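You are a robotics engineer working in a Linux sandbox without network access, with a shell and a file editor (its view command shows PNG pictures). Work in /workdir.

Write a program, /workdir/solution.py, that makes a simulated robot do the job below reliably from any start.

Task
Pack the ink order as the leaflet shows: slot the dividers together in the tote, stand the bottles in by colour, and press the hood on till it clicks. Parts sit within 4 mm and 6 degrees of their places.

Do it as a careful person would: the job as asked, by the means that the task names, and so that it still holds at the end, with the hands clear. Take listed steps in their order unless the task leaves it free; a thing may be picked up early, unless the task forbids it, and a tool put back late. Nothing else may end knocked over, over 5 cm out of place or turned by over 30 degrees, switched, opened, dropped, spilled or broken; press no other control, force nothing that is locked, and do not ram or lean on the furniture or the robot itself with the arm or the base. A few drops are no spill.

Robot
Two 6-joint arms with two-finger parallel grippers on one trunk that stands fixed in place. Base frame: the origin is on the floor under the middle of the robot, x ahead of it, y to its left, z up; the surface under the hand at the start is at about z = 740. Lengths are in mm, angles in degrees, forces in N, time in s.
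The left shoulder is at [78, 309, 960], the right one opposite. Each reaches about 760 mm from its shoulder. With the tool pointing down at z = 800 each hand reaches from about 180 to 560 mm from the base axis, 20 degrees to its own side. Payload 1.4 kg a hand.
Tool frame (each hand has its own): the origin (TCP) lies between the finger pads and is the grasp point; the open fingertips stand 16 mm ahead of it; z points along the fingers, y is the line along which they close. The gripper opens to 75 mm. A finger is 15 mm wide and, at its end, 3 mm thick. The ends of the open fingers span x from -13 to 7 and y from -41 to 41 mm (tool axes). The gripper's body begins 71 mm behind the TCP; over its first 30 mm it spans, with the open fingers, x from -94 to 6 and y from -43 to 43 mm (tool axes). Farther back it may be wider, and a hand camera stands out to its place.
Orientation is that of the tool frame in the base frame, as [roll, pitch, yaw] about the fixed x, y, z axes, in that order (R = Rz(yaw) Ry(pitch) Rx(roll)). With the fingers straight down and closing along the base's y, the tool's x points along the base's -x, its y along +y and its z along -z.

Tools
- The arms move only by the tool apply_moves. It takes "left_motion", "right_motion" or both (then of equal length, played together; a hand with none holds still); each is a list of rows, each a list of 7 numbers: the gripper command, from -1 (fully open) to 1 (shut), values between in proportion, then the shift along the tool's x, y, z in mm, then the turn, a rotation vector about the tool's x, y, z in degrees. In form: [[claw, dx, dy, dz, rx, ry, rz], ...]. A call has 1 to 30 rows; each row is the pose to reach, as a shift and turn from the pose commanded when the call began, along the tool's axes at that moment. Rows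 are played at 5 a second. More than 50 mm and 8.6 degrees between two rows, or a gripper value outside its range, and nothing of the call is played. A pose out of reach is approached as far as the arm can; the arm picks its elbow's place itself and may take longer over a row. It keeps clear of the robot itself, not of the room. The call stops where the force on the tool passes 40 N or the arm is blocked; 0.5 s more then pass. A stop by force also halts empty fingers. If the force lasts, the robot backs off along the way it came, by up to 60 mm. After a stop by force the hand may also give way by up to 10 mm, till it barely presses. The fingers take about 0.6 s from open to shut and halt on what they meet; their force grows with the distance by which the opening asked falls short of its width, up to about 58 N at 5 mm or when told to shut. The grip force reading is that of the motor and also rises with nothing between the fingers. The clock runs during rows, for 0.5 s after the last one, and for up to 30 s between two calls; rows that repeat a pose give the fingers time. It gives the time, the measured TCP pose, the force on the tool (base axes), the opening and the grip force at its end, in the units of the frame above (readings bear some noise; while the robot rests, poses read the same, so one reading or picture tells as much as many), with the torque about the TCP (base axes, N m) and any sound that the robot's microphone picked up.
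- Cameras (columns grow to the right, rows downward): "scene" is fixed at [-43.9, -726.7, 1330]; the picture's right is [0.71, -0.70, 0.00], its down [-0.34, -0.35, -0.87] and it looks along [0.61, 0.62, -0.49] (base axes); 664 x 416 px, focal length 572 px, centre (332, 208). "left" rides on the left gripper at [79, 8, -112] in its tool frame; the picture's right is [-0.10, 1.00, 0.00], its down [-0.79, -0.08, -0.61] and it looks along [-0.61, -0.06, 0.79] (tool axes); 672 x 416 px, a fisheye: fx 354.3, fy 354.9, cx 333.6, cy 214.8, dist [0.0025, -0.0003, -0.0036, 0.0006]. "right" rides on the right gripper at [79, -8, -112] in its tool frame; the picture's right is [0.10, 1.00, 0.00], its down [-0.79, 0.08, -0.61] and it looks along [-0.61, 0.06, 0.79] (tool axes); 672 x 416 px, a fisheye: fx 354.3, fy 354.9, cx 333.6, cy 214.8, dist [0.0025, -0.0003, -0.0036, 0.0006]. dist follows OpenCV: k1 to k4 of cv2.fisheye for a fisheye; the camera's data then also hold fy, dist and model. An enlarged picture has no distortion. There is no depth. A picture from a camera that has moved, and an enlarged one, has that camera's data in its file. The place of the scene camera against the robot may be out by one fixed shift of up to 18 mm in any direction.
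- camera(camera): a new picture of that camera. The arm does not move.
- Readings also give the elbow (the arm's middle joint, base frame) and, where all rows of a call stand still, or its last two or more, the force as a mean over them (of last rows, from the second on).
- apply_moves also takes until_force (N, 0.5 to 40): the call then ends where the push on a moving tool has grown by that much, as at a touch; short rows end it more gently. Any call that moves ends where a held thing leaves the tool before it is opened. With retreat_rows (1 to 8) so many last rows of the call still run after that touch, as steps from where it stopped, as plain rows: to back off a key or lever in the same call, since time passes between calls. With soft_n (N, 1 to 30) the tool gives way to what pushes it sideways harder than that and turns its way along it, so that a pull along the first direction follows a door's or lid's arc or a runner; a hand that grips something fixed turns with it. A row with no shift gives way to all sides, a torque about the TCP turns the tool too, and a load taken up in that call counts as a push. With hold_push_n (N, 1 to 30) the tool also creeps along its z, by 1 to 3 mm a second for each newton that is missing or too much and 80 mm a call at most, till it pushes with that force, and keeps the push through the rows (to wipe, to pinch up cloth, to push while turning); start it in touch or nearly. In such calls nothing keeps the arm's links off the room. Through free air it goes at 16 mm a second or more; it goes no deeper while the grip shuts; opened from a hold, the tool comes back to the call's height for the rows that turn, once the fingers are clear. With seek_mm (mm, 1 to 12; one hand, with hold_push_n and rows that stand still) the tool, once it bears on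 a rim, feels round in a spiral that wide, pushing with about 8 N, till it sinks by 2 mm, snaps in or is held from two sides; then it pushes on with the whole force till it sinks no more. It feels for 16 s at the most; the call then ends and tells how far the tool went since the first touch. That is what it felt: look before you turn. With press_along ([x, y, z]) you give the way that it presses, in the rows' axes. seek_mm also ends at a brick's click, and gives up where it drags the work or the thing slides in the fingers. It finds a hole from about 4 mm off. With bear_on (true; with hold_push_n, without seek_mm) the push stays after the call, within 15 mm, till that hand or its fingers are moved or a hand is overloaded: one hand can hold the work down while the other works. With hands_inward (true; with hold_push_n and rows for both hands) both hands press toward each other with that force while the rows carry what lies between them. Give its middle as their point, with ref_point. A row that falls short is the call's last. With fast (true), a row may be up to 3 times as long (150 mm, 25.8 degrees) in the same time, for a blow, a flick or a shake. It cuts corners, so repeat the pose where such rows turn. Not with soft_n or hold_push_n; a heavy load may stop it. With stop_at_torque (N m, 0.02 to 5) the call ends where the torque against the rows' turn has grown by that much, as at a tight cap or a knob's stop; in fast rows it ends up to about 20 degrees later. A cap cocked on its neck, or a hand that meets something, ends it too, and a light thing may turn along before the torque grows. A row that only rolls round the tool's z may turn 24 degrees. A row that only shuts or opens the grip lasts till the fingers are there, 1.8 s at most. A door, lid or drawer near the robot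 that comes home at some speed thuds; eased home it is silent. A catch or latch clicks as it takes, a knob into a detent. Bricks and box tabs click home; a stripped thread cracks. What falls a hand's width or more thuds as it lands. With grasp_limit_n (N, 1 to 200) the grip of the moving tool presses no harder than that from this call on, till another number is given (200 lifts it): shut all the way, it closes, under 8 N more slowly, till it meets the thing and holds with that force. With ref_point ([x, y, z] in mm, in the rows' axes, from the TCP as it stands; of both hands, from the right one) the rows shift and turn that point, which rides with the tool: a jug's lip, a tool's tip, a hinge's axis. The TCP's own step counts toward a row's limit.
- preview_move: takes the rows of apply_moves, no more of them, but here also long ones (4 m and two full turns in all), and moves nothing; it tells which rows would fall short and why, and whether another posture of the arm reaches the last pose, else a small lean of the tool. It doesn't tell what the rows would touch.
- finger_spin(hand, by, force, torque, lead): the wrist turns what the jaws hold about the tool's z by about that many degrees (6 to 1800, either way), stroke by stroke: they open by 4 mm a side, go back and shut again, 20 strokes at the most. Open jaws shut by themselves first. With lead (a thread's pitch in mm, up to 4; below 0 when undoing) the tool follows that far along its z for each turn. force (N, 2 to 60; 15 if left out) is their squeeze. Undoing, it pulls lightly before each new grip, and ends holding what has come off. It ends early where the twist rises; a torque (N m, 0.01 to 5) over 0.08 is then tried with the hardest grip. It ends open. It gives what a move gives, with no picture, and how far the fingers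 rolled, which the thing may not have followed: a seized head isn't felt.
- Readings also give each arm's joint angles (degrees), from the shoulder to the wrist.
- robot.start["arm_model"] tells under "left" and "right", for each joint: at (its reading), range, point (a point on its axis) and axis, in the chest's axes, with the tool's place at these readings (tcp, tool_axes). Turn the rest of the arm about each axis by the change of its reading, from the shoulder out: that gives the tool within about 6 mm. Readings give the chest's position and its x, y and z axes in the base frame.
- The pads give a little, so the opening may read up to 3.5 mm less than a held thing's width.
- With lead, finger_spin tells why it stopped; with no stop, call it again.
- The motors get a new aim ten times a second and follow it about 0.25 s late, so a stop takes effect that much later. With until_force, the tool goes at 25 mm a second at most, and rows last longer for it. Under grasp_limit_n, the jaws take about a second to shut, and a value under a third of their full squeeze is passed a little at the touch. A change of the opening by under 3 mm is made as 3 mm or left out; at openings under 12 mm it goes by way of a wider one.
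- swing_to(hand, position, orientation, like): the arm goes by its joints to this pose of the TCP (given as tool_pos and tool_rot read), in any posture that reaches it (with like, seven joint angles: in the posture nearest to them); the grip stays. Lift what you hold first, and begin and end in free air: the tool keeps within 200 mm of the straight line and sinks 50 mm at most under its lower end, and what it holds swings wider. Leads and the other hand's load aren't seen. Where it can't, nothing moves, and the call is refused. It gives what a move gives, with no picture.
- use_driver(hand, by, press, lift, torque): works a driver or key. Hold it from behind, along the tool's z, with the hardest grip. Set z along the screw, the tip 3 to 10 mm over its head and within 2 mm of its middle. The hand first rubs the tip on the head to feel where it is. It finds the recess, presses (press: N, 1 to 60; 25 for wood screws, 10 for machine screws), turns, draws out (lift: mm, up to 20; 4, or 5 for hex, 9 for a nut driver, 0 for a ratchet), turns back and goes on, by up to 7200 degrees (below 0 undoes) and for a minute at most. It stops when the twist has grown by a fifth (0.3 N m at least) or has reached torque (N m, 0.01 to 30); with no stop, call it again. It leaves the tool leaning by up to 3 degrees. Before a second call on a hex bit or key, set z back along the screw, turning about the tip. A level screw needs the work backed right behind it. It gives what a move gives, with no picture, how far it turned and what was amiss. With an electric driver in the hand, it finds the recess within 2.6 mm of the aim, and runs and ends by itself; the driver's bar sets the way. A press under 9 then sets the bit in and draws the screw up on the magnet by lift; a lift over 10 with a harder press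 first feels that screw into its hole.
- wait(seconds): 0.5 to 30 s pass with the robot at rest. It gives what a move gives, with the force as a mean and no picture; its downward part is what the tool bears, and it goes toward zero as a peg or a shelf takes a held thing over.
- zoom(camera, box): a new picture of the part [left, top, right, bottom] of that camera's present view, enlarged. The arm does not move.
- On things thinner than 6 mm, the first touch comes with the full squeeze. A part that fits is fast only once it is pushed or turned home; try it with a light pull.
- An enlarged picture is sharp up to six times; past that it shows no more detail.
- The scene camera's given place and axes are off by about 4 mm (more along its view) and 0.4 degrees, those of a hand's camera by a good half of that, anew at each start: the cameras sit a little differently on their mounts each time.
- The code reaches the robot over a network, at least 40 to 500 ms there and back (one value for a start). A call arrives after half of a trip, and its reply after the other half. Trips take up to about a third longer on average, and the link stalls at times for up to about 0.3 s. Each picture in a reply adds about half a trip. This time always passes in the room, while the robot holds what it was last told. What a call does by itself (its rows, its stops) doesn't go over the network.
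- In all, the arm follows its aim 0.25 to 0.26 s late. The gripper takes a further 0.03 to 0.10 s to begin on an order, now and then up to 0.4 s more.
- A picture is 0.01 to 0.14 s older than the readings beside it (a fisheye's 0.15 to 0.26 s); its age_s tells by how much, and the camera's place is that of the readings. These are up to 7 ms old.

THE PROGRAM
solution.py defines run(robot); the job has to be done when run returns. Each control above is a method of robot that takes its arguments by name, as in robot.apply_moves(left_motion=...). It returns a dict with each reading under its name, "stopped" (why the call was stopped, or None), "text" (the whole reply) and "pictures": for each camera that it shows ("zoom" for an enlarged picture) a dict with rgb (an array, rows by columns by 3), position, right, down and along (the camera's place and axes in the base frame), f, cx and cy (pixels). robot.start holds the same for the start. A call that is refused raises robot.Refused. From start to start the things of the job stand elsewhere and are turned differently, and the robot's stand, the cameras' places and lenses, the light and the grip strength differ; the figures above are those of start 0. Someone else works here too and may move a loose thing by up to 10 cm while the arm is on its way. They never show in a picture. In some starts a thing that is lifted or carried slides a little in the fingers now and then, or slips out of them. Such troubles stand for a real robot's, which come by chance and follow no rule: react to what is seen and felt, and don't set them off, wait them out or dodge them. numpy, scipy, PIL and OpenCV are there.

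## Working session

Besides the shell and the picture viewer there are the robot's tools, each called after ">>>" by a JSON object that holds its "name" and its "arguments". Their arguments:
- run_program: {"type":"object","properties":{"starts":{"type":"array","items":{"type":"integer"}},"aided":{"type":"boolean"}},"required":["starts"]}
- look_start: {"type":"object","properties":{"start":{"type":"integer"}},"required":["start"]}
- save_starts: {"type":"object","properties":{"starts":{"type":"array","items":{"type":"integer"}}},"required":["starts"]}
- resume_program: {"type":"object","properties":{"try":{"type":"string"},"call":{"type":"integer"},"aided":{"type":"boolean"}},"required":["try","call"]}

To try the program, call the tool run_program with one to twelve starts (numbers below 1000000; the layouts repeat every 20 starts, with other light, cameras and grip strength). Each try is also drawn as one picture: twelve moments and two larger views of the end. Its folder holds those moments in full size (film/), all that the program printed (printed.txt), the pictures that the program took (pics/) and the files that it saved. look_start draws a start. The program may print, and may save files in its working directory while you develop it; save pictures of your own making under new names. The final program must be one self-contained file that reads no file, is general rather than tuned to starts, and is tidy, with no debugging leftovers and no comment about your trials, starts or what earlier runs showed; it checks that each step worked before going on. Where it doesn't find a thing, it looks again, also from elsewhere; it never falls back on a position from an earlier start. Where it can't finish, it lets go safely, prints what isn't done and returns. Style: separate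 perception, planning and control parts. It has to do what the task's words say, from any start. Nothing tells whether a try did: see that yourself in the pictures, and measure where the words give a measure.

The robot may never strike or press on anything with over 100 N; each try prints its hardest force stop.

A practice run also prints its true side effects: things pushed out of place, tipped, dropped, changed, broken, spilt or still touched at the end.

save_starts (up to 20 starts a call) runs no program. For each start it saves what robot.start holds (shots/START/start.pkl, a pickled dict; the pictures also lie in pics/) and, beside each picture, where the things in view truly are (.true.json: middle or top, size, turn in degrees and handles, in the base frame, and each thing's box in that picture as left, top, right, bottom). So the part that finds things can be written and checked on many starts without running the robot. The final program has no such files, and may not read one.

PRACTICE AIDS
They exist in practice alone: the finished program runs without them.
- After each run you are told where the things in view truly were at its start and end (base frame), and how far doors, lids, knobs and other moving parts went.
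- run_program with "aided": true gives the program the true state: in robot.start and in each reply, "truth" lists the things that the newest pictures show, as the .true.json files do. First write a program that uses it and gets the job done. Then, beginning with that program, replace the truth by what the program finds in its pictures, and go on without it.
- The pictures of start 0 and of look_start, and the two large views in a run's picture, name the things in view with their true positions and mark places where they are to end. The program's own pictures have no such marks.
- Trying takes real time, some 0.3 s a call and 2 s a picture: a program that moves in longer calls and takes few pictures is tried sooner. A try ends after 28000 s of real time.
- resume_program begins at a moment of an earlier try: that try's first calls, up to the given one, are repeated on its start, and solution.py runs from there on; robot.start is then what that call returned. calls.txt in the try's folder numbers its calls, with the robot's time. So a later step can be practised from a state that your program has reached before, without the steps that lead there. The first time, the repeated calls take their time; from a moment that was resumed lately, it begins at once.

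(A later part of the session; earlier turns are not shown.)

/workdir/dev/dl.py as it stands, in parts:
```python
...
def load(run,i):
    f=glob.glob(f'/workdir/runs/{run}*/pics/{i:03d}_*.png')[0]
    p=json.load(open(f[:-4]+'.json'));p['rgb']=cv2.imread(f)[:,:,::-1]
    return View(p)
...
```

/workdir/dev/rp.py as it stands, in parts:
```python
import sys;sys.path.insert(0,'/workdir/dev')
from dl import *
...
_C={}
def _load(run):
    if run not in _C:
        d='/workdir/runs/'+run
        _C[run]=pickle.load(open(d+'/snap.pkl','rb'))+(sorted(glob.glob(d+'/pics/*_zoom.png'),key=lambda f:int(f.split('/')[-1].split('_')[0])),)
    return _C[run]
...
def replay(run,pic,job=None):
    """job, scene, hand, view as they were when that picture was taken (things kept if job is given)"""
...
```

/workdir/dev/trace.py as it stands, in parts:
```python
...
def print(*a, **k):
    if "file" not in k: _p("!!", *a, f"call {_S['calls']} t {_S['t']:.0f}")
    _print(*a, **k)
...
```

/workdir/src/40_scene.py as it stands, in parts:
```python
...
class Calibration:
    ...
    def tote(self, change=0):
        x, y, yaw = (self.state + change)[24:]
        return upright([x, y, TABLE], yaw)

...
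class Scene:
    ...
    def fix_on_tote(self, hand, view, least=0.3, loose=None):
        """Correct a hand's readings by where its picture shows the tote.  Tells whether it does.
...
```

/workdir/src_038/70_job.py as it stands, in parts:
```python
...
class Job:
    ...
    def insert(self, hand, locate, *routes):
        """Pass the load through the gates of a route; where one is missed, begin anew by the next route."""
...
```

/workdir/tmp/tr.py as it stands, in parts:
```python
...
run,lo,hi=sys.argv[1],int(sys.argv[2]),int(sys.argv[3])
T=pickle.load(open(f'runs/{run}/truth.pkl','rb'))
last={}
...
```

```bash
cd /workdir && cat > tmp/swing2.py <<'E'
import pickle,numpy as np
np.set_printoptions(precision=1,suppress=True,linewidth=200)
O=pickle.load(open('tmp/swing_0.pkl','rb'))+pickle.load(open('tmp/swing_1.pkl','rb'));print(len(O))
for name,sel in (('high',lambda o:o[4]>50),('cell',lambda o:o[4]<=50)):
    S=[o for o in O if sel(o)];print(name,len(S),'support pct',np.percentile([o[5][0,6] for o in S],[0,1,5,25,50]).round(2).tolist(),'swing pct',np.percentile([o[5][0,4] for o in S],[0,1,5,50,95,99,100]))
    for o in S:
        r=o[5];k=r[:,8].argmax()
        if k and r[k,8]>1.04*r[0,8] and np.abs(r[k,:2]-r[0,:2]).max()>2.5: print(o[:4],round(o[4]),r[0,:5],'%.2f n%d'%tuple(r[0,6:8]),'->',r[k,:5],'%.2f n%d'%tuple(r[k,6:8]))
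E
python tmp/swing2.py
```

```text
1508
high 792 support pct [0.43, 0.49, 0.52, 0.57, 0.63] swing pct [-4.5 -2.9 -2.4 -1.5 -0.6  0.2  0.5]
('039_start242', 95, 1, 6) 125 [ 0.1 -1.1  1.7  0.2  0. ] 0.43 n133 -> [ 8.4  0.4  3.7  0.7 -4.9] 0.55 n125
('039_start242', 97, 3, 6) 86 [ 3.  -0.9  1.2  0.1 -1.7] 0.45 n125 -> [ 8.2  0.3  3.9  0.7 -4.7] 0.59 n133
cell 716 support pct [0.0, 0.1, 0.18, 0.28, 0.38] swing pct [-2.9 -2.2 -1.7 -0.2  0.7  1.2  2.4]
('036_start204', 112, 6, 6) 12 [ 2.3 -1.1  0.6  0.1 -1.3] 0.65 n43 -> [ 5.7 -1.   0.7  0.1 -3.4] 0.67 n44
('036_start204', 185, 9, 7) 12 [ 0.1 -1.1 -0.2 -0.6 -0. ] 0.23 n37 -> [ 7.2 -0.3 -0.4 -0.1 -4.2] 0.25 n39
('036_start204', 188, 12, 7) 12 [-0.4 -1.4 -0.2 -0.7  0.2] 0.25 n38 -> [ 7.3 -0.1 -0.4 -0.1 -4.2] 0.27 n37
('036_start204', 196, 1, 7) 11 [-3.   0.2 -2.5  0.1  1.8] 0.22 n20 -> [-7.4  0.3 -2.6  0.1  4.4] 0.35 n18
('036_start204', 245, 1, 7) 15 [ 0.3  0.9  0.2  0.4 -0.2] 0.35 n56 -> [ 4.9  1.8 -0.5  0.9 -2.9] 0.39 n54
('036_start204', 247, 3, 7) 14 [ 2.6  1.2 -0.4  0.5 -1.5] 0.39 n55 -> [ 5.1  1.6 -0.5  0.7 -3. ] 0.41 n55
('036_start204', 252, 1, 7) 18 [ 0.8  0.3  0.7  0.2 -0.5] 0.43 n60 -> [ 4.1  1.3  0.2  0.7 -2.4] 0.45 n60
('036_start204', 262, 3, 7) 13 [ 1.  -0.2  0.5  0.4 -0.6] 0.33 n55 -> [ 6.6  0.5 -0.3  0.6 -3.8] 0.34 n55
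('036_start204', 280, 6, 8) 12 [ 0.2 -0.1  0.1 -0.  -0.1] 0.21 n11 -> [-7.6  0.8 -0.3  0.1  4.4] 0.27 n10
('036_start204', 301, 2, 8) 10 [ 0.6 -0.1 -2.9  0.1 -0.4] 0.16 n33 -> [-8.2  0.3 -1.5  0.1  4.9] 0.23 n31
('036_start204', 306, 1, 8) 15 [ 0.3  0.2  0.   0.4 -0.2] 0.21 n36 -> [ 7.4 -0.1  0.1  0.4 -4.4] 0.22 n40
('036_start204', 307, 2, 8) 15 [ 0.4  0.2 -0.   0.4 -0.3] 0.21 n38 -> [ 6.7 -0.3 -0.1  0.2 -4. ] 0.22 n42
('036_start204', 335, 12, 8) 9 [ 2.  -1.6  0.8 -0.2 -1.1] 0.29 n45 -> [ 5.9 -1.3 -0.1 -0.1 -3.4] 0.35 n50
('036_start212', 142, 3, 7) 7 [ 0.5 -0.1 -1.1  0.  -0.3] 0.27 n25 -> [-11.1   0.9  -3.3   0.    6.5] 0.34 n24
('036_start212', 152, 6, 7) 11 [ 0.4  0.4 -0.3  0.2 -0.3] 0.20 n37 -> [ 7.2  0.  -0.6  0.  -4.2] 0.22 n35
('036_start212', 196, 6, 8) 15 [ 0.9 -0.1 -0.1  0.1 -0.6] 0.37 n60 -> [ 5.1 -1.1 -0.6 -0.5 -3. ] 0.39 n61
('036_start212', 234, 1, 8) 17 [ 0.  -1.2  1.6 -0.3 -0. ] 0.30 n12 -> [-7.6 -0.8  1.8 -0.2  4.5] 0.32 n16
('036_start212', 235, 2, 8) 11 [-0.8  0.9 -3.1  0.2  0.5] 0.16 n8 -> [ 8.1  0.3 -1.3 -0.  -4.7] 0.25 n14
('036_start212', 236, 3, 8) 16 [-1.2  0.4 -9.5  0.   0.7] 0.10 n10 -> [ 7.  -0.4 -0.8 -0.2 -4.1] 0.30 n10
('036_start214', 156, 9, 7) 15 [-0.1  1.1 -0.3  0.3  0. ] 0.23 n30 -> [-8.2  0.1 -0.6 -0.3  4.8] 0.38 n27
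('036_start214', 194, 3, 7) 7 [ 2.2 -0.4 -0.7 -0.5 -1.3] 0.23 n40 -> [ 5.  -0.2 -0.6 -0.5 -2.9] 0.23 n43
('036_start214', 198, 1, 7) 14 [ 3.6  1.5  0.1  0.5 -2.2] 0.35 n52 -> [ 6.4  1.9 -0.3  0.6 -3.7] 0.35 n55
('036_start214', 199, 2, 7) 13 [ 0.9  1.2  0.8  0.5 -0.5] 0.30 n53 -> [ 5.6  1.5  0.1  0.4 -3.2] 0.35 n54
('036_start214', 216, 9, 8) 7 [-0.   0.6 -0.2  0.1  0. ] 0.19 n13 -> [ 7.9  0.6 -0.5  0.1 -4.6] 0.21 n17
('036_start214', 221, 1, 8) 20 [ 0.6 -0.7 -5.4 -0.3 -0.4] 0.20 n30 -> [ 8.2 -0.4 -9.   0.1 -4.4] 0.20 n34
('036_start214', 222, 2, 8) 12 [ 0.5  0.  -0.2 -0.1 -0.3] 0.22 n22 -> [ 7.  -0.2 -0.4 -0.1 -4.2] 0.28 n21
('036_start214', 223, 3, 8) 14 [ 0.2  0.6  0.1  0.1 -0.1] 0.17 n25 -> [ 7.3  0.1 -0.3 -0.2 -4.3] 0.24 n26
('036_start214', 226, 6, 8) 13 [-0.1 -0.1 -0.3 -0.2  0. ] 0.20 n27 -> [-6.9  0.5  0.4  0.1  4.1] 0.23 n26
('036_start214', 262, 6, 8) 11 [ 1.7 -1.5  1.4 -0.4 -1. ] 0.48 n64 -> [ 5.1 -1.   0.3 -0.  -3. ] 0.51 n65
('036_start214', 269, 1, 7) 17 [ 0.1 -0.2  0.3 -0.1 -0. ] 0.35 n41 -> [ 5.3  0.1 -0.5 -0.2 -3.1] 0.37 n43
('036_start214', 270, 2, 7) 13 [ 2.3 -0.4 -0.4 -0.4 -1.4] 0.36 n38 -> [ 5.7  0.7 -0.6  0.3 -3.3] 0.40 n38
('036_start214', 271, 3, 7) 13 [ 0.5 -0.1  0.2  0.  -0.3] 0.33 n40 -> [ 6.   0.6 -0.2  0.2 -3.5] 0.35 n41
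('036_start214', 274, 6, 7) 14 [ 0.7 -0.1  0.2  0.1 -0.4] 0.36 n40 -> [ 6.   0.3 -0.2  0.1 -3.5] 0.36 n43
('036_start216', 148, 2, 7) 15 [ 1.3 -2.7 -0.4 -0.5 -0.7] 0.25 n32 -> [-7.6 -1.4 -1.6  0.1  4.3] 0.26 n35
('036_start216', 149, 3, 7) 14 [ 0.2 -3.  -0.  -0.7 -0.1] 0.25 n32 -> [-7.5 -1.7 -1.6  0.   4.3] 0.26 n33
('036_start216', 152, 6, 7) 13 [ 0.2 -2.9  0.  -0.7 -0.1] 0.24 n34 -> [ 8.8 -1.4  0.6 -0.3 -5. ] 0.24 n36
('036_start216', 159, 2, 7) 12 [ 0.6 -2.3 -3.3 -0.2 -0.3] 0.17 n23 -> [-8.3 -0.5 -1.9  0.   4.7] 0.27 n26
('036_start216', 160, 3, 7) 16 [ 1.1 -2.3 -0.9 -0.1 -0.6] 0.24 n40 -> [ 6.4 -3.2 -0.3 -0.8 -3.7] 0.24 n41
('036_start216', 182, 6, 7) 13 [-0.4 -0.4 -0.1 -0.1  0.2] 0.22 n20 -> [ 6.4 -0.4 -0.4 -0.1 -3.9] 0.23 n25
('036_start216', 185, 9, 7) 7 [ 0.2 -0.6 -4.6 -0.1 -0.1] 0.28 n11 -> [-10.5  -0.4  -2.6  -0.1   6.3] 0.41 n12
('036_start216', 235, 9, 8) 17 [ 0.   0.1 -0.1  0.  -0. ] 0.21 n10 -> [ 6.8  0.2  0.8  0.1 -4.2] 0.28 n15
('036_start218', 93, 6, 6) 16 [-1.  -0.2  0.7  0.7  0.7] 0.56 n43 -> [ 5.3 -0.1  1.5  0.9 -3.3] 0.53 n47
('036_start218', 160, 9, 7) 13 [ 2.9 -1.1 -0.6  0.4 -1.7] 0.25 n53 -> [ 5.6 -0.6 -0.6  0.7 -3.3] 0.28 n54
('036_start218', 193, 2, 7) 14 [ 0.5 -2.  -0.4 -0.3 -0.3] 0.29 n28 -> [-7.8 -2.6 -0.3 -0.7  4.6] 0.32 n27
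('036_start218', 194, 3, 7) 15 [ 0.6 -2.1 -0.6 -0.4 -0.3] 0.29 n27 -> [ 7.6 -0.3  0.3  0.1 -4.5] 0.26 n31
('036_start218', 204, 1, 7) 16 [-0.2 -1.5  0.1 -0.   0.1] 0.20 n30 -> [-10.   -0.2  -1.5  -0.1   6. ] 0.26 n32
('036_start218', 205, 2, 7) 12 [ 0.  -0.1 -1.  -0.1 -0. ] 0.22 n24 -> [-9.6  0.3 -1.7 -0.2  5.8] 0.22 n27
('036_start218', 206, 3, 7) 14 [ 1.  -1.8 -0.5 -0.3 -0.6] 0.20 n30 -> [-9.1  0.1 -1.7 -0.2  5.5] 0.24 n32
('036_start218', 209, 6, 7) 13 [-0.3 -1.1  0.2  0.1  0.1] 0.21 n30 -> [-9.1  0.5 -1.9 -0.1  5.5] 0.27 n31
('036_start218', 215, 1, 7) 14 [ 0.2 -1.9  0.7 -0.3 -0.1] 0.18 n23 -> [-7.9 -2.7  0.2 -0.3  4.6] 0.22 n24
('036_start218', 216, 2, 7) 11 [ 0.2 -0.5 -1.  -0.1 -0.1] 0.15 n21 -> [-7.7 -0.6  0.  -0.1  4.5] 0.15 n22
('036_start218', 217, 3, 7) 15 [-0.3 -2.1  0.6 -0.3  0.2] 0.19 n25 -> [-7.8 -2.8  0.2 -0.3  4.5] 0.35 n23
('036_start218', 220, 6, 7) 16 [ 0.2  0.1 -3.3  0.2 -0.1] 0.16 n31 -> [-7.9 -1.2  0.3 -0.   4.6] 0.26 n28
('036_start218', 231, 6, 8) 16 [ 0.4  0.1 -1.6 -0.  -0.2] 0.09 n14 -> [ 7.  -0.1  0.9 -0.  -4.3] 0.10 n21
('036_start218', 245, 6, 8) 8 [ 1.1 -0.6  0.2  0.6 -0.6] 0.22 n51 -> [ 5.5 -2.2  0.2 -0.1 -3.2] 0.22 n56
('036_start218', 255, 6, 8) 16 [ 1.8 -1.2  0.2  0.2 -1.1] 0.37 n55 -> [ 5.1 -0.5 -0.1  0.6 -3.1] 0.37 n57
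('036_start233', 132, 6, 7) 15 [ 0.3 -1.5  0.2  0.  -0.1] 0.20 n46 -> [ 8.5 -1.6  0.5  0.1 -5. ] 0.23 n48
('036_start233', 176, 9, 8) 16 [-0.  -3.6 -6.4 -0.7  0. ] 0.29 n27 -> [-9.8 -3.3 -2.6 -0.2  5.7] 0.30 n29
('036_start233', 229, 1, 7) 14 [ 0.7  2.5  0.2  0.7 -0.5] 0.27 n38 -> [ 7.8  1.7  0.2  0.  -4.6] 0.29 n42
('036_start233', 231, 3, 7) 14 [ 1.   2.6  0.2  0.5 -0.6] 0.28 n44 -> [ 7.6  1.3  0.2 -0.2 -4.4] 0.31 n45
('037_start201', 139, 1, 7) 15 [-1.   1.8 -1.1  0.6  0.6] 0.25 n29 -> [-8.1  1.2 -0.6 -0.   4.7] 0.42 n25
('037_start201', 144, 6, 7) 13 [-1.3  1.8 -1.   0.4  0.8] 0.26 n27 -> [-8.8  1.5 -0.5 -0.   5.1] 0.41 n27
('037_start201', 156, 6, 7) 14 [ 0.4  0.9  0.   0.2 -0.3] 0.19 n33 -> [-8.1  2.1 -0.4  0.2  4.8] 0.29 n31
('037_start201', 176, 1, 7) 18 [ 0.7  1.3  0.2 -0.2 -0.4] 0.22 n34 -> [ 6.6  1.2  0.5 -0.3 -3.9] 0.27 n36
('037_start201', 177, 2, 7) 11 [-0.2  1.6  0.7  0.   0.1] 0.19 n28 -> [-7.7  4.5 -1.3  0.8  4.5] 0.30 n25
('037_start201', 178, 3, 7) 12 [-0.4  1.6  0.7  0.1  0.2] 0.16 n27 -> [-7.2  4.  -1.3  0.6  4.1] 0.26 n27
('037_start201', 194, 1, 7) 17 [ 1.5  2.1  0.1  0.6 -0.9] 0.39 n60 -> [ 5.2  2.2 -0.3  0.3 -3.1] 0.43 n59
('037_start201', 235, 3, 8) 10 [ 0.5 -0.1 -1.2 -0.  -0.3] 0.33 n53 -> [ 3.2 -0.3 -1.5 -0.4 -1.7] 0.33 n55
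('037_start201', 257, 1, 8) 17 [ 0.2  0.8  0.3 -0.3 -0.1] 0.19 n32 -> [-7.1  1.9  0.2 -0.   4.1] 0.19 n37
('037_start201', 258, 2, 8) 16 [ 0.3  1.2  0.2 -0.1 -0.2] 0.18 n32 -> [ 7.   0.5 -1.  -0.1 -4. ] 0.16 n41
('037_start201', 259, 3, 8) 8 [ -1.1   1.  -10.4  -0.1   0.7] 0.09 n31 -> [ 8.2  0.9 -1.2  0.2 -4.7] 0.12 n34
('037_start204', 158, 6, 7) 10 [-3.5  0.4 -2.5  0.2  2.2] 0.28 n26 -> [-7.8  0.  -2.3 -0.   4.5] 0.37 n24
('037_start204', 164, 1, 7) 15 [ 0.9 -1.1 -0.7 -0.4 -0.5] 0.27 n31 -> [-8.1  0.4 -2.3  0.2  4.8] 0.30 n31
('037_start204', 165, 2, 7) 15 [-0.  -1.1 -0.6 -0.4  0. ] 0.27 n32 -> [ 5.9 -1.6 -0.4 -0.6 -3.5] 0.29 n33
('037_start204', 169, 6, 7) 7 [-3.8 -0.2 -2.4  0.1  2.4] 0.27 n22 -> [-8.3  0.5 -2.1  0.1  4.9] 0.41 n19
('037_start204', 179, 6, 7) 14 [ 1.  -1.5 -1.   0.2 -0.6] 0.27 n31 -> [ 6.8 -0.5  0.3  0.  -4.1] 0.27 n34
('037_start204', 208, 3, 7) 8 [ 1.2  0.5 -0.   0.2 -0.7] 0.35 n51 -> [ 3.8  0.9  0.1  0.4 -2.3] 0.36 n53
('037_start204', 218, 6, 7) 8 [ 0.1  1.  -0.1  0.1 -0.1] 0.40 n40 -> [ 6.8  1.6  0.7  0.2 -4. ] 0.45 n49
('037_start204', 222, 1, 7) 16 [ 2.7  0.5 -0.1  0.3 -1.7] 0.36 n56 -> [ 5.3  1.1 -0.3  0.7 -3.1] 0.39 n57
('037_start204', 243, 1, 8) 14 [-0.1 -3.7 -5.1 -0.4  0.1] 0.24 n30 -> [-8.4 -3.5 -4.7 -0.5  4.8] 0.28 n29
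('037_start204', 244, 2, 8) 11 [-0.4 -2.  -6.3 -0.4  0.2] 0.24 n27 -> [-7.7 -3.2 -5.  -0.3  4.3] 0.26 n29
('037_start204', 245, 3, 8) 11 [-0.9 -3.  -6.  -0.4  0.5] 0.25 n29 -> [-8.9 -0.4 -2.5 -0.   5.2] 0.29 n30
('037_start204', 261, 1, 8) 19 [ 0.2 -0.2 -0.2  0.4 -0.1] 0.21 n42 -> [-9.5  0.1 -1.7 -0.3  5.7] 0.26 n40
('037_start204', 262, 2, 8) 17 [ 0.1 -0.3 -0.2  0.2 -0.1] 0.19 n39 -> [ 6.8 -0.8  0.1  0.1 -4.1] 0.22 n41
('037_start204', 263, 3, 8) 10 [-0.7 -1.  -0.1 -0.1  0.4] 0.16 n36 -> [ 6.8 -0.9 -0.3 -0.3 -4. ] 0.18 n36
('037_start204', 303, 1, 8) 18 [ 1.1 -0.3 -0.4  0.4 -0.7] 0.35 n55 -> [-2.9 -1.2  0.2 -0.1  1.7] 0.35 n58
('037_start210', 160, 1, 7) 13 [-0.3 -0.6 -0.  -0.4  0.2] 0.15 n29 -> [-7.3 -0.6  0.1 -0.2  4.3] 0.19 n25
('037_start210', 161, 2, 7) 11 [-0.4 -0.3 -0.  -0.3  0.2] 0.19 n25 -> [ 7.5  0.2 -0.3  0.1 -4.4] 0.21 n26
('037_start210', 173, 6, 7) 15 [ 0.8 -0.6 -0.1  0.  -0.5] 0.18 n31 -> [-8.9  1.7 -1.   0.5  5.2] 0.19 n32
('037_start210', 176, 9, 7) 7 [-0.4  0.3 -5.1  0.1  0.2] 0.23 n10 -> [-7.8  0.4 -4.  -0.   4.5] 0.28 n10
('037_start210', 183, 3, 7) 7 [ 0.6  1.1 -0.8  0.3 -0.4] 0.19 n26 -> [-10.7   0.6  -3.3   0.    6.1] 0.23 n25
('037_start210', 193, 6, 7) 14 [ 2.   0.1 -1.4  0.  -1.2] 0.36 n57 -> [ 6.3  0.7 -2.7  0.2 -3.5] 0.38 n59
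('037_start210', 217, 9, 7) 10 [ 1.1  0.1  0.7  0.3 -0.7] 0.31 n54 -> [ 5.7  0.5  0.1  0.2 -3.5] 0.32 n55
('037_start210', 244, 2, 8) 12 [-0.5 -0.6  0.3  0.1  0.3] 0.26 n55 -> [-3.5 -0.7  0.5  0.   2.1] 0.29 n53
('037_start210', 272, 6, 8) 16 [ 1.8 -0.9  0.2 -0.4 -1. ] 0.39 n55 -> [ 5.4 -0.2 -0.3  0.  -3.2] 0.41 n55
('037_start210', 279, 2, 8) 17 [ 0.5  1.   0.8  0.8 -0.3] 0.33 n51 -> [ 4.8  1.6  0.6  1.1 -2.9] 0.32 n56
('037_start210', 301, 2, 8) 17 [-0.1 -0.5 -0.1 -0.2  0. ] 0.40 n52 -> [ 4.1 -1.2 -1.4 -0.7 -2.5] 0.39 n55
('037_start214', 126, 9, 7) 11 [ 0.2  1.  -0.3  0.3 -0.1] 0.27 n39 -> [ 6.7  0.9 -0.4  0.3 -4.1] 0.29 n39
('037_start214', 136, 6, 7) 7 [ 1.3  0.6 -1.3  0.4 -0.8] 0.24 n27 -> [ 6.8 -0.5 -0.5 -0.3 -3.9] 0.30 n29
('037_start214', 145, 6, 7) 14 [ 0.3  2.6 -2.9  0.3 -0.2] 0.21 n23 -> [ 4.8 -0.3 -0.7 -0.3 -2.8] 0.24 n28
('037_start214', 148, 9, 7) 8 [-0.  0.  0.  0. -0.] 0.00 n7 -> [-7.5 -0.6 -0.1 -0.1  4.5] 0.25 n11
('037_start214', 153, 2, 7) 14 [-1.3  1.2 -2.5  0.2  0.8] 0.29 n23 -> [ 7.1  1.9 -1.8  0.5 -4.1] 0.26 n29
('037_start214', 157, 6, 7) 12 [-0.3  0.5 -3.3  0.   0.2] 0.22 n26 -> [ 4.9 -0.9 -1.2 -0.3 -2.9] 0.26 n26
('037_start214', 160, 9, 7) 9 [ 0.6  2.3 -3.4  0.5 -0.3] 0.26 n22 -> [-8.4  2.3 -2.5  0.5  4.8] 0.33 n20
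('037_start214', 165, 1, 7) 21 [ 0.3  0.6  0.1  0.4 -0.2] 0.31 n29 -> [ 6.3  0.3  0.4  0.2 -3.7] 0.32 n32
('037_start214', 166, 2, 7) 20 [-0.1  0.8  0.1  0.5  0. ] 0.34 n31 -> [ 6.8 -0.3  0.5 -0.1 -4. ] 0.33 n36
('037_start214', 170, 6, 7) 18 [ 0.2  0.5  0.2  0.3 -0.1] 0.34 n31 -> [ 6.4  0.4  0.3  0.3 -3.8] 0.37 n33
('037_start214', 199, 6, 7) 13 [-1.5  0.8  0.5  0.5  0.9] 0.38 n70 -> [-6.7  0.2  0.8  0.1  3.9] 0.41 n73
('037_start214', 223, 6, 8) 16 [ 0.1  0.8 -0.1  0.1 -0.1] 0.15 n22 -> [-8.  -0.3 -0.7 -0.1  4.8] 0.20 n22
('037_start214', 226, 9, 8) 10 [-0.1  1.1 -0.1  0.2  0. ] 0.15 n18 -> [-7.1  1.3 -0.6  0.2  4.2] 0.18 n17
('037_start214', 233, 3, 8) 14 [ 0.8  0.2 -0.1  0.2 -0.5] 0.36 n56 -> [ 4.7  0.3 -0.7  0.1 -2.7] 0.38 n56
('037_start214', 236, 6, 8) 12 [ 0.9  0.4 -0.2  0.3 -0.5] 0.32 n53 -> [ 4.5  0.4 -0.4  0.2 -2.8] 0.33 n56
('037_start214', 290, 12, 8) 6 [ 0.5 -0.9 -0.3 -0.4 -0.3] 0.27 n21 -> [-6.4 -0.3  0.3  0.1  3.9] 0.30 n21
('037_start214', 294, 1, 8) 15 [-0.9  1.7 -1.4  0.1  0.5] 0.28 n28 -> [-8.9  1.3 -0.2 -0.2  5.2] 0.37 n24
('039_start242', 103, 9, 6) 13 [-0.5  0.1 -3.7  0.3  0.4] 0.42 n53 -> [ 7.8 -1.2 -3.8 -0.7 -4.3] 0.46 n51
('039_start242', 141, 6, 6) 11 [ 1.7 -4.1  1.8 -0.6 -0.9] 0.46 n44 -> [ 6.1 -3.7  1.7 -0.1 -3.5] 0.50 n49
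('036_start209', 111, 6, 6) 13 [-0.8 -0.8  0.2 -0.4  0.4] 0.67 n44 -> [-4.1  0.8  0.2  0.4  2.4] 0.66 n47
('036_start209', 157, 1, 7) 18 [ 1.1  1.7 -2.1 -0.  -0.7] 0.31 n31 -> [-7.9  2.4 -0.5  0.5  4.9] 0.44 n31
('036_start209', 158, 2, 7) 13 [-0.4  0.1  0.1  0.1  0.2] 0.25 n25 -> [-8.2 -0.8 -0.3 -0.3  5.1] 0.46 n26
('036_start209', 159, 3, 7) 14 [ 1.3  1.6 -2.2  0.  -0.9] 0.26 n28 -> [-8.  -0.7 -0.4 -0.3  5. ] 0.48 n24
('036_start209', 162, 6, 7) 7 [-0.7 -0.8 -1.6 -0.2  0.4] 0.28 n17 -> [-8.4 -0.1 -0.3 -0.2  5.2] 0.49 n19
('036_start209', 168, 2, 7) 13 [-0.5  1.3  0.5  0.3  0.3] 0.25 n32 -> [ 7.2  2.4  0.7  0.7 -4.1] 0.27 n36
('036_start209', 169, 3, 7) 13 [-3.4 -1.2 -1.9 -0.2  2. ] 0.26 n31 -> [-8.3 -1.8 -1.7 -0.3  4.7] 0.32 n30
('036_start209', 217, 6, 8) 9 [ 0.1  0.3 -0.   0.  -0. ] 0.27 n8 -> [-7.9  0.5 -0.7  0.3  4.6] 0.33 n8
('036_start209', 227, 6, 8) 14 [ 1.7 -0.9  0.3 -0.3 -0.9] 0.41 n60 -> [ 6.2 -0.  -0.4  0.  -3.6] 0.44 n59
('036_start209', 240, 6, 8) 15 [-0.1  0.7 -0.2  0.4  0.1] 0.28 n42 -> [ 6.8 -0.1 -0.3 -0.  -4. ] 0.31 n43
('036_start209', 243, 9, 8) 13 [ 0.4 -0.1 -0.4 -0.1 -0.2] 0.18 n38 -> [ 8.2  0.1  0.1 -0.  -4.8] 0.20 n38
('036_start213', 98, 6, 6) 16 [ 1.  -1.   0.2 -0.5 -0.6] 0.53 n49 -> [ 7.  -0.1 -0.3  0.  -4. ] 0.54 n50
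('036_start213', 126, 6, 7) 14 [ 2.8  1.3 -0.9 -0.2 -1.7] 0.29 n36 -> [ 7.2  1.9 -0.3  0.5 -4.2] 0.33 n37
('036_start213', 129, 9, 7) 8 [ 1.9  1.6 -0.1  0.2 -1.1] 0.29 n27 -> [ 7.6  1.7 -0.4  0.1 -4.4] 0.35 n28
('036_start213', 138, 6, 7) 10 [ 0.6 -1.3 -0.6 -0.3 -0.3] 0.25 n35 -> [ 6.8 -1.1 -0.6 -0.2 -3.8] 0.25 n37
('036_start213', 190, 2, 7) 13 [ 1.9  0.2  0.1  0.4 -1.1] 0.41 n54 -> [ 5.6 -0.2 -0.4 -0.4 -3.3] 0.46 n52
('036_start213', 194, 6, 7) 13 [ 1.7 -0.2  0.2  0.  -1. ] 0.40 n57 -> [ 5.7  0.8 -0.5  0.7 -3.4] 0.42 n57
('036_start213', 206, 6, 8) 8 [ 0.1 -0.1 -5.6 -0.1 -0.1] 0.22 n14 -> [-10.5   0.4  -1.6  -0.2   5.9] 0.38 n14
('036_start213', 239, 6, 8) 13 [ 1.9 -2.2 -0.5 -0.4 -1.2] 0.42 n54 -> [ 4.8 -1.7 -1.2 -0.1 -2.8] 0.45 n54
('036_start215', 117, 9, 6) 12 [-0.1  0.  -0.2 -0.1  0. ] 0.61 n44 -> [-3.2 -0.7 -0.1 -0.4  1.9] 0.64 n44
('036_start215', 141, 6, 7) 13 [ 0.6 -0.9 -0.5 -0.  -0.4] 0.18 n27 -> [-7.  -0.3 -0.5 -0.   4.2] 0.28 n18
('036_start215', 154, 6, 7) 14 [-0.1  0.5 -0.4  0.1  0.1] 0.16 n29 -> [-9.   1.7 -1.4  0.1  5.4] 0.20 n32
('036_start215', 181, 9, 7) 8 [ 1.4  0.6 -0.3 -0.  -0.9] 0.31 n40 -> [ 5.5  1.1 -0.4  0.4 -3.2] 0.31 n50
('036_start215', 185, 1, 7) 16 [ 1.1 -0.4  0.  -0.1 -0.7] 0.40 n57 -> [ 7.2  0.3 -1.1  0.1 -4.1] 0.42 n58
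('036_start215', 209, 6, 8) 16 [ 0.8 -0.9 -0.3 -0.1 -0.5] 0.37 n47 -> [ 4.9 -1.2 -0.   0.  -2.9] 0.39 n51
('036_start217', 102, 6, 6) 16 [-0.6  0.8 -0.  -0.1  0.3] 0.56 n47 -> [ 7.4  2.4 -0.4  0.5 -4.3] 0.56 n49
('036_start217', 132, 9, 7) 15 [-0.5 -1.6 -0.4 -0.4  0.3] 0.24 n30 -> [-7.2 -0.8 -0.5  0.   4.2] 0.27 n29
('036_start217', 145, 6, 7) 13 [-0.   0.3 -0.6 -0.1 -0. ] 0.19 n30 -> [-8.2  0.9 -1.1  0.2  4.9] 0.21 n29
('036_start217', 180, 9, 7) 11 [ 2.6 -0.5  0.5 -0.2 -1.5] 0.37 n59 -> [-4.5 -1.5  1.4 -0.5  2.7] 0.40 n59
('036_start217', 190, 1, 7) 17 [ 0.1  0.9 -5.4  0.2 -0.1] 0.13 n19 -> [ 7.9  0.9 -5.8  0.1 -4.4] 0.14 n19
('036_start217', 191, 2, 7) 15 [-0.  -0.  -5.4 -0.1  0. ] 0.17 n20 -> [ 8.4 -0.4 -5.7 -0.1 -4.7] 0.19 n19
('036_start217', 228, 9, 8) 8 [ 1.   0.5  0.5  0.3 -0.6] 0.33 n45 -> [ 5.9  0.8 -0.1  0.3 -3.5] 0.33 n51
('036_start219', 170, 6, 7) 14 [ 0.6  0.9 -0.8  0.  -0.4] 0.16 n24 -> [-7.4  1.3 -1.8  0.4  4.3] 0.21 n28
('036_start219', 181, 6, 7) 9 [-0.1  2.2 -3.5  0.3  0.1] 0.18 n27 -> [-8.3  2.4 -2.4  0.4  4.8] 0.21 n25
('036_start219', 234, 9, 8) 9 [ 0.8 -2.2  0.9 -0.2 -0.4] 0.32 n52 -> [ 4.8 -2.4  0.5 -0.8 -2.8] 0.33 n54
('036_start219', 256, 3, 8) 9 [ 1.2 -3.  -0.8 -0.8 -0.7] 0.33 n23 -> [-8.  -2.4 -1.9 -0.4  4.6] 0.34 n24
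('036_start219', 279, 9, 8) 12 [ 0.7 -1.7 -0.4  0.2 -0.5] 0.48 n68 -> [-3.  -1.8  0.5  0.2  1.7] 0.51 n69
('036_start239', 75, 6, 6) 14 [-0.3 -0.7 -0.  -0.1  0.1] 0.60 n37 -> [-7.  -0.5 -0.2 -0.2  4.3] 0.59 n40
('036_start239', 108, 6, 6) 13 [-0.3 -0.4 -0.2  0.2  0.1] 0.52 n42 -> [-8.2 -0.2 -0.5  0.4  4.8] 0.49 n47
('036_start239', 170, 1, 7) 17 [ 1.5  1.4  0.3  0.7 -0.9] 0.30 n53 -> [ 5.7  2.4 -0.1  1.2 -3.3] 0.33 n55
('036_start239', 172, 3, 7) 11 [ 0.6  0.5  0.6  0.  -0.4] 0.20 n50 -> [ 5.8  1.4  0.3  0.4 -3.5] 0.22 n49
('036_start239', 179, 1, 7) 16 [-0.2  1.7  1.   0.7  0.1] 0.31 n27 -> [-7.5 -0.2  0.7 -0.1  4.5] 0.48 n32
('036_start239', 180, 2, 7) 11 [-0.6 -0.2 -0.4 -0.   0.4] 0.31 n28 -> [-8.1  0.2  0.8  0.1  4.8] 0.46 n28
('036_start239', 231, 6, 8) 14 [ 0.4 -1.  -0.5 -0.4 -0.2] 0.19 n30 -> [ 7.9 -1.5 -3.9 -0.3 -4.4] 0.20 n32
('037_start203', 75, 6, 6) 9 [ 2.7  0.7  0.1 -0.1 -1.7] 0.61 n37 -> [ 6.   1.   0.3 -0.  -3.6] 0.63 n38
('037_start203', 125, 6, 7) 12 [ 0.4  0.2 -0.7  0.2 -0.3] 0.22 n26 -> [-9.3  0.  -1.6 -0.2  5.7] 0.37 n27
('037_start203', 133, 3, 7) 8 [ 0.6 -1.  -1.4 -0.3 -0.3] 0.23 n23 -> [-10.    0.1  -2.4  -0.1   5.8] 0.32 n20
('037_start203', 145, 9, 7) 9 [ 2.2  0.2 -0.4  0.  -1.3] 0.29 n28 -> [ 7.4 -0.1 -0.  -0.1 -4.4] 0.29 n29
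('037_start203', 148, 12, 7) 8 [ 0.3 -1.1 -1.5 -0.3 -0.2] 0.21 n27 -> [ 8.1 -0.2  0.1 -0.  -4.8] 0.27 n27
('037_start203', 154, 2, 7) 17 [-0.8  0.4 -1.   0.1  0.5] 0.32 n51 -> [-7.   0.7 -0.5  0.3  4.1] 0.35 n50
('037_start203', 155, 3, 7) 11 [ 0.1  1.5 -0.9  0.5 -0.1] 0.35 n44 -> [ 6.4  1.5 -0.9  0.6 -3.8] 0.40 n42
('037_start203', 185, 6, 7) 8 [ 1.5 -0.5  0.1 -0.2 -0.9] 0.50 n45 -> [ 4.1 -0.4 -0.3 -0.3 -2.5] 0.50 n47
('037_start203', 203, 6, 8) 17 [ 0.  -1.  -9.7 -0.1 -0. ] 0.23 n17 -> [ 8.  -1.  -3.1 -0.  -4.7] 0.29 n20
('037_start203', 223, 6, 8) 13 [ 1.   0.  -0.3  0.1 -0.6] 0.36 n38 -> [ 6.5 -0.4 -0.8  0.  -3.7] 0.39 n40
('037_start203', 229, 1, 8) 17 [-0.1  0.9 -0.5  0.3  0. ] 0.45 n21 -> [ 7.2  0.6 -0.9  0.1 -4.2] 0.38 n29
('037_start203', 244, 6, 8) 9 [ 0.7  1.2  0.   0.1 -0.4] 0.32 n42 -> [ 5.7  1.  -0.7  0.1 -3.5] 0.33 n45
('037_start203', 249, 2, 8) 12 [-0.3 -1.2  0.2  0.2  0.1] 0.51 n53 -> [ 2.7 -1.7 -0.8 -0.2 -1.7] 0.49 n57
('037_start203', 262, 6, 8) 13 [ 1.1  0.2  0.3  0.1 -0.6] 0.38 n41 -> [ 4.9  0.2  0.2 -0.2 -2.9] 0.38 n43
('037_start205', 139, 6, 7) 11 [ 0.7 -1.6  0.  -0.3 -0.4] 0.19 n32 -> [-9.6  0.  -2.  -0.1  5.6] 0.20 n32
('037_start205', 174, 1, 7) 13 [-0.9 -0.8 -1.8 -0.3  0.5] 0.26 n36 -> [-9.4  1.6 -0.2 -0.   5.4] 0.44 n34
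('037_start205', 175, 2, 7) 14 [-1.3 -0.9 -1.6 -0.1  0.8] 0.27 n38 -> [-9.4  0.4 -0.2 -0.1  5.4] 0.38 n36
('037_start205', 176, 3, 7) 15 [-0.2  0.7  0.1  0.1  0.1] 0.25 n37 -> [-9.4  0.7 -0.2 -0.   5.4] 0.41 n36
('037_start205', 227, 1, 8) 15 [-0.7 -2.8 -8.9 -0.4  0.4] 0.20 n24 -> [-8.1  0.   0.6  0.1  4.8] 0.28 n29
('037_start205', 228, 2, 8) 15 [-0.1 -2.1 -0.6 -0.5  0.1] 0.20 n24 -> [-8.1  0.4  0.6  0.2  4.8] 0.33 n25
('037_start205', 229, 3, 8) 16 [-0.5 -2.2 -8.5 -0.3  0.3] 0.23 n25 -> [-8.   1.   0.5  0.1  4.7] 0.30 n25
('037_start205', 232, 6, 8) 10 [-1.7 -3.6 -5.6 -0.7  1. ] 0.21 n22 -> [-7.9  1.2  0.5  0.3  4.7] 0.32 n24
('037_start205', 250, 1, 8) 13 [-0.3  0.9 -2.4 -0.2  0.2] 0.16 n36 -> [ 7.2 -0.2  0.4  0.3 -4.3] 0.16 n41
('037_start213', 161, 6, 7) 18 [ 2.2 -0.2 -1.3  0.1 -1.3] 0.32 n34 -> [ 6.6  0.  -0.9  0.3 -3.9] 0.32 n38
('037_start213', 164, 9, 7) 11 [ 1.3 -0.1 -0.2  0.2 -0.7] 0.31 n34 -> [ 7.3 -0.2 -0.4  0.1 -4.3] 0.31 n37
('037_start213', 182, 6, 7) 11 [ 0.6 -1.5 -0.1 -0.4 -0.4] 0.28 n36 -> [ 6.6 -1.2 -0.2 -0.3 -3.8] 0.30 n37
('037_start213', 235, 6, 8) 14 [-0.3  0.3 -5.6  0.   0.2] 0.16 n20 -> [-9.7 -0.7 -4.  -0.3  5.7] 0.26 n19
('037_start213', 261, 12, 8) 11 [ 0.7  0.2  0.3 -0.  -0.4] 0.36 n38 -> [ 5.8 -0.1 -0.  -0.2 -3.4] 0.40 n38
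('037_start213', 266, 1, 8) 16 [-0.6  1.5 -0.2  0.1  0.3] 0.22 n30 -> [ 6.8  1.6 -0.9  0.2 -4. ] 0.21 n33
('037_start213', 267, 2, 8) 11 [-0.5  1.6 -0.2  0.1  0.3] 0.22 n26 -> [ 6.9  1.8 -0.9  0.4 -4. ] 0.27 n27
('037_start213', 268, 3, 8) 12 [ 1.6  1.5 -0.9  0.1 -0.9] 0.27 n28 -> [ 6.8  1.5 -1.   0.1 -4. ] 0.28 n29
('037_start213', 271, 6, 8) 8 [-0.5  1.5 -0.4  0.1  0.3] 0.24 n24 -> [ 6.9  1.7 -1.   0.4 -4. ] 0.23 n27
('037_start213', 289, 2, 8) 14 [ 0.   0.   0.1 -0.4 -0.1] 0.47 n53 -> [ 3.5 -0.3 -1.4 -0.5 -1.9] 0.48 n57
('037_start213', 309, 3, 8) 7 [ 0.7  0.3  0.3 -0.1 -0.4] 0.43 n44 -> [-8.6 -0.  -0.9  0.2  5.1] 0.33 n63
('037_start219', 154, 6, 7) 16 [ 0.2  0.6 -3.9 -0.1 -0.1] 0.16 n28 -> [-7.7 -0.5 -2.5 -0.2  4.5] 0.20 n29
('037_start219', 157, 9, 7) 11 [-0.5 -0.3 -3.5 -0.3  0.3] 0.17 n25 -> [-8.5 -0.5 -1.   0.2  5. ] 0.26 n19
('037_start219', 162, 1, 7) 14 [ 0.1 -0.8 -0.4  0.  -0.1] 0.17 n20 -> [ 8.8  0.3 -0.8  0.1 -5.1] 0.15 n28
('037_start219', 163, 2, 7) 15 [ 0.  -0.9 -0.4 -0.  -0. ] 0.20 n23 -> [ 6.9  2.5 -0.8  0.6 -4. ] 0.17 n29
('037_start219', 164, 3, 7) 15 [ 0.2  2.6 -1.   0.5 -0.1] 0.18 n20 -> [ 7.5  3.1 -0.9  0.7 -4.3] 0.17 n27
('037_start219', 167, 6, 7) 15 [ 0.2  1.7 -0.7  0.3 -0.1] 0.20 n21 -> [ 8.  -0.  -3.   0.1 -4.6] 0.17 n28
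('037_start219', 178, 6, 7) 13 [-0.8  0.6 -1.5  0.3  0.5] 0.19 n26 -> [-7.9  0.7 -0.5  0.2  4.7] 0.28 n21
('037_start219', 184, 1, 7) 13 [-0.6  1.4 -1.8  0.2  0.4] 0.24 n29 -> [-8.2  1.5 -0.7  0.6  4.7] 0.34 n27
('037_start219', 185, 2, 7) 15 [-0.9  2.1 -1.5  0.3  0.5] 0.19 n29 -> [-7.4  2.7 -0.8  0.6  4.2] 0.30 n31
('037_start219', 186, 3, 7) 9 [-0.6  1.5 -1.6  0.2  0.4] 0.23 n23 -> [-7.8  2.1 -0.8  0.7  4.5] 0.28 n24
('037_start219', 262, 9, 8) 14 [ 0.7 -2.9 -0.9 -0.6 -0.4] 0.33 n29 -> [-9.4 -2.3 -2.  -0.3  5.5] 0.35 n30
('037_start219', 271, 1, 8) 18 [-1.4 -1.3 -0.2  0.4  0.8] 0.33 n41 -> [ 6.  -1.9 -0.7 -0.1 -3.5] 0.34 n42
('039_start262', 118, 1, 6) 18 [-1.  -3.3 -0.5  0.1  0.6] 0.63 n47 -> [ 7.  -3.8 -0.5 -0.2 -4.1] 0.58 n54
('039_start262', 120, 3, 6) 7 [-0.4 -2.4 -0.4  0.5  0.2] 0.64 n32 -> [ 7.8 -3.6 -0.4 -0.2 -4.6] 0.68 n33
```

```bash
cd /workdir && export OMP_NUM_THREADS=1 && cat tmp/land.py | head -40; python - <<'E'
import pickle
T=pickle.load(open('/workdir/runs/037_start204/truth.pkl','rb'))
k=[k for k in T if k[0]==96];print(k)
for t in T[k[0]][:9]: print(t)
E
```

```text
import re,glob,numpy as np,pickle
np.set_printoptions(precision=2,suppress=True,linewidth=200)
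def vec(s): return np.array([float(x) for x in s.split()])
R=[]
for d in sorted(glob.glob('runs/037_start*')):
    L=open(d+'/log.txt').read().splitlines()
    i=0
    for i,l in enumerate(L):
        if not l.startswith('== set_bottle'): continue
        gates=[];side=None;steps=[]
        for m in L[i+1:i+200]:
            if m.startswith('==') or m.startswith('!!'): break
            g=re.match(r'  gate\[0 0 0\] land\[([^\]]*)\]',m)
            if g: gates.append(vec(g.group(1)))
            g=re.match(r'    play (\w+) .* b(\d+) ',m)
            if g and side is None: side=g.group(1);bend=int(g.group(2))
            g=re.match(r'   step want\[([^\]]*)\] got\[([^\]]*)\]',m)
            if g: steps.append((vec(g.group(1)),vec(g.group(2))))
            g=re.match(r'  stands (\w+) (\d+) \[([^\]]*)\] \[([^\]]*)\]',m)
            if g:
                cell=vec(g.group(3));e=vec(g.group(4))[:2]
                s=int(d.split('start')[1])%20
                tote=np.array([584,-60]) if s==19 else np.array([534,{13:-110,14:40}.get(s,-60 if s in(3,4,6,11,12) else -10)])
                out=tote+cell-[78,309 if side=='left' else -309];r=np.linalg.norm(out);out=out/r
                if len(gates)>=2: R.append(dict(d=d[5:],side=side,cor=int(g.group(2)),cell=cell,e=e,rad=e@out,tan=np.cross(out,e),pre=gates[-2],post=gates[-1],r=r,bend=bend,step=steps[-1],col=g.group(1)))
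                break
pickle.dump(R,open('tmp/land.pkl','wb'))
print(len(R))
for name,sel in (('first',lambda r:r['cor']==0),('corr',lambda r:r['cor']>0),('left',lambda r:r['side']=='left'),('near',lambda r:r['cell'][0]<0),('mid',lambda r:r['cell'][0]==0),('far',lambda r:r['cell'][0]>0)):
    S=[r for r in R if sel(r)]
    A=np.array([[r['rad'],r['tan'],*r['pre'][:3],*r['post'][:3]] for r in S])
    print(name,len(S),'rad tan pre post mean',A.mean(0),'sd',A.std(0),'>2.7: %.2f'%np.mean(np.hypot(A[:,0],A[:,1])>2.7))
A=np.array([[r['rad'],r['tan'],*r['pre'][:3],*r['post'][:5]] for r in R])
print(np.corrcoef(A.T)[:2])
print('last step want/got',np.mean([r['step'][0] for r in R],0),np.mean([r['step'][1] for r in R],0),np.std([r['step'][1]-r['step'][0] for r in R],0))
import collections
by=collections.defaultdict(list)
for r in R:
    if r['side']=='right': by[r['d']].append([r['rad'],r['tan'],r['rad']-r['post'][0]])
M=np.array([np.mean(v,0) for v in by.values()]);print('per start mean sd',M.mean(0),M.std(0),'within',np.mean([np.std(v,0) for v in by.values()],0))
[(96, True), (96, False)]
{'name': 'short divider', 'centre': [535.0, -9.0, 784.0], 'size': [147.0, 3.0, 72.0], 'yaw': -1.0, 'tilt': 0, 'foot_top_z': [748.0, 820.0]}
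{'name': 'short divider', 'centre': [535.0, -59.0, 784.0], 'size': [147.0, 3.0, 72.0], 'yaw': 0.0, 'tilt': 0, 'foot_top_z': [748.0, 820.0]}
{'name': 'short divider', 'centre': [535.0, -109.0, 784.0], 'size': [147.0, 3.0, 72.0], 'yaw': 0.0, 'tilt': 0, 'foot_top_z': [748.0, 820.0]}
{'name': 'long divider', 'centre': [510.0, -59.0, 784.0], 'size': [197.0, 3.0, 72.0], 'yaw': -90.0, 'tilt': 0, 'foot_top_z': [748.0, 820.0]}
{'name': 'long divider', 'centre': [560.0, -59.0, 784.0], 'size': [197.0, 3.0, 72.0], 'yaw': -90.0, 'tilt': 0, 'foot_top_z': [748.0, 820.0]}
{'name': 'red ink bottle', 'centre': [526.0, -315.0, 791.0], 'size': [43.0, 43.0, 102.0], 'yaw': -89.0, 'tilt': 0, 'foot_top_z': [740.0, 842.0]}
{'name': 'blue ink bottle', 'centre': [352.0, -162.0, 791.0], 'size': [43.0, 43.0, 102.0], 'yaw': -89.0, 'tilt': 0, 'foot_top_z': [740.0, 842.0]}
{'name': 'blue ink bottle', 'centre': [387.0, -488.0, 791.0], 'size': [43.0, 43.0, 102.0], 'yaw': -44.0, 'tilt': 0, 'foot_top_z': [740.0, 842.0]}
{'name': 'red ink bottle', 'centre': [594.0, -235.0, 791.0], 'size': [43.0, 43.0, 102.0], 'yaw': -21.0, 'tilt': 0, 'foot_top_z': [740.0, 842.0]}
```

```bash
cd /workdir && export OMP_NUM_THREADS=1 && python tmp/land.py 2>&1 | cut -c1-200 | head -7 && cat > tmp/held1.py <<'E'
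# cache: for each held look in aided runs: hand.frame after the tote fix, tote frame, hiding bodies, truth
import sys;sys.path.insert(0,'/workdir/dev')
from rp import *
import rp as _r
part=int(sys.argv[1]);out=[]
for run in sorted(d[5:] for d in glob.glob('runs/037_start*'))[part::2]:
    snaps=_r._load(run)[0];T=pickle.load(open(f'runs/{run}/truth.pkl','rb'));seq=None
    for p in sorted(snaps):
        side,s=snaps[p];held=[t for t in s['things'] if t[3]==side and 'bottle' in t[0]]
        if not held: seq=None;continue
        job,sc,hand,v=replay(run,p);b=hand.load
        if seq is None: seq=dict(run=run,g=b.place.copy(),colour=b.colour,side=side,looks=[]);out.append(seq)
        sc.fix_on_tote(hand,v)
        seq['looks'].append(dict(p=p,state=sc.calibration.state.copy(),frame=hand.frame,tote=sc.tote.frame,truth=T.get((p,True))))
    _r._C.clear();pickle.dump(out,open(f'tmp/held_{part}.pkl','wb'))
E
time (python tmp/held1.py 0 & python tmp/held1.py 1; wait)
```

```text
/workdir/tmp/land.py:25: DeprecationWarning: Arrays of 2-dimensional vectors are deprecated. Use arrays of 3-dimensional vectors instead. (deprecated in NumPy 2.0)
  if len(gates)>=2: R.append(dict(d=d[5:],side=side,cor=int(g.group(2)),cell=cell,e=e,rad=e@out,tan=np.cross(out,e),pre=gates[-2],post=gates[-1],r=r,bend=bend,step=steps[-1],col=g.group(1)))
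167
first 96 rad tan pre post mean [-0.05  0.3  -0.29  0.08  5.41  0.    0.06  1.44] sd [1.47 0.9  1.1  0.63 1.65 1.01 0.75 1.  ] >2.7: 0.10
corr 71 rad tan pre post mean [-0.24  0.28 -0.11  0.01  6.25 -0.15  0.1   0.99] sd [1.26 0.86 0.86 0.64 2.07 1.15 0.78 1.19] >2.7: 0.11
left 16 rad tan pre post mean [-0.53  0.16 -0.19 -0.11  5.63 -0.09  0.09  0.81] sd [1.15 0.91 0.71 0.48 1.92 0.79 0.65 1.05] >2.7: 0.19
near 63 rad tan pre post mean [-0.33  0.21 -0.23 -0.03  6.01 -0.19  0.03  1.38] sd [1.2  0.81 1.25 0.6  1.72 1.09 0.56 0.82] >2.7: 0.06
real	8m38.316s
user	15m47.430s
sys	0m17.585s
```

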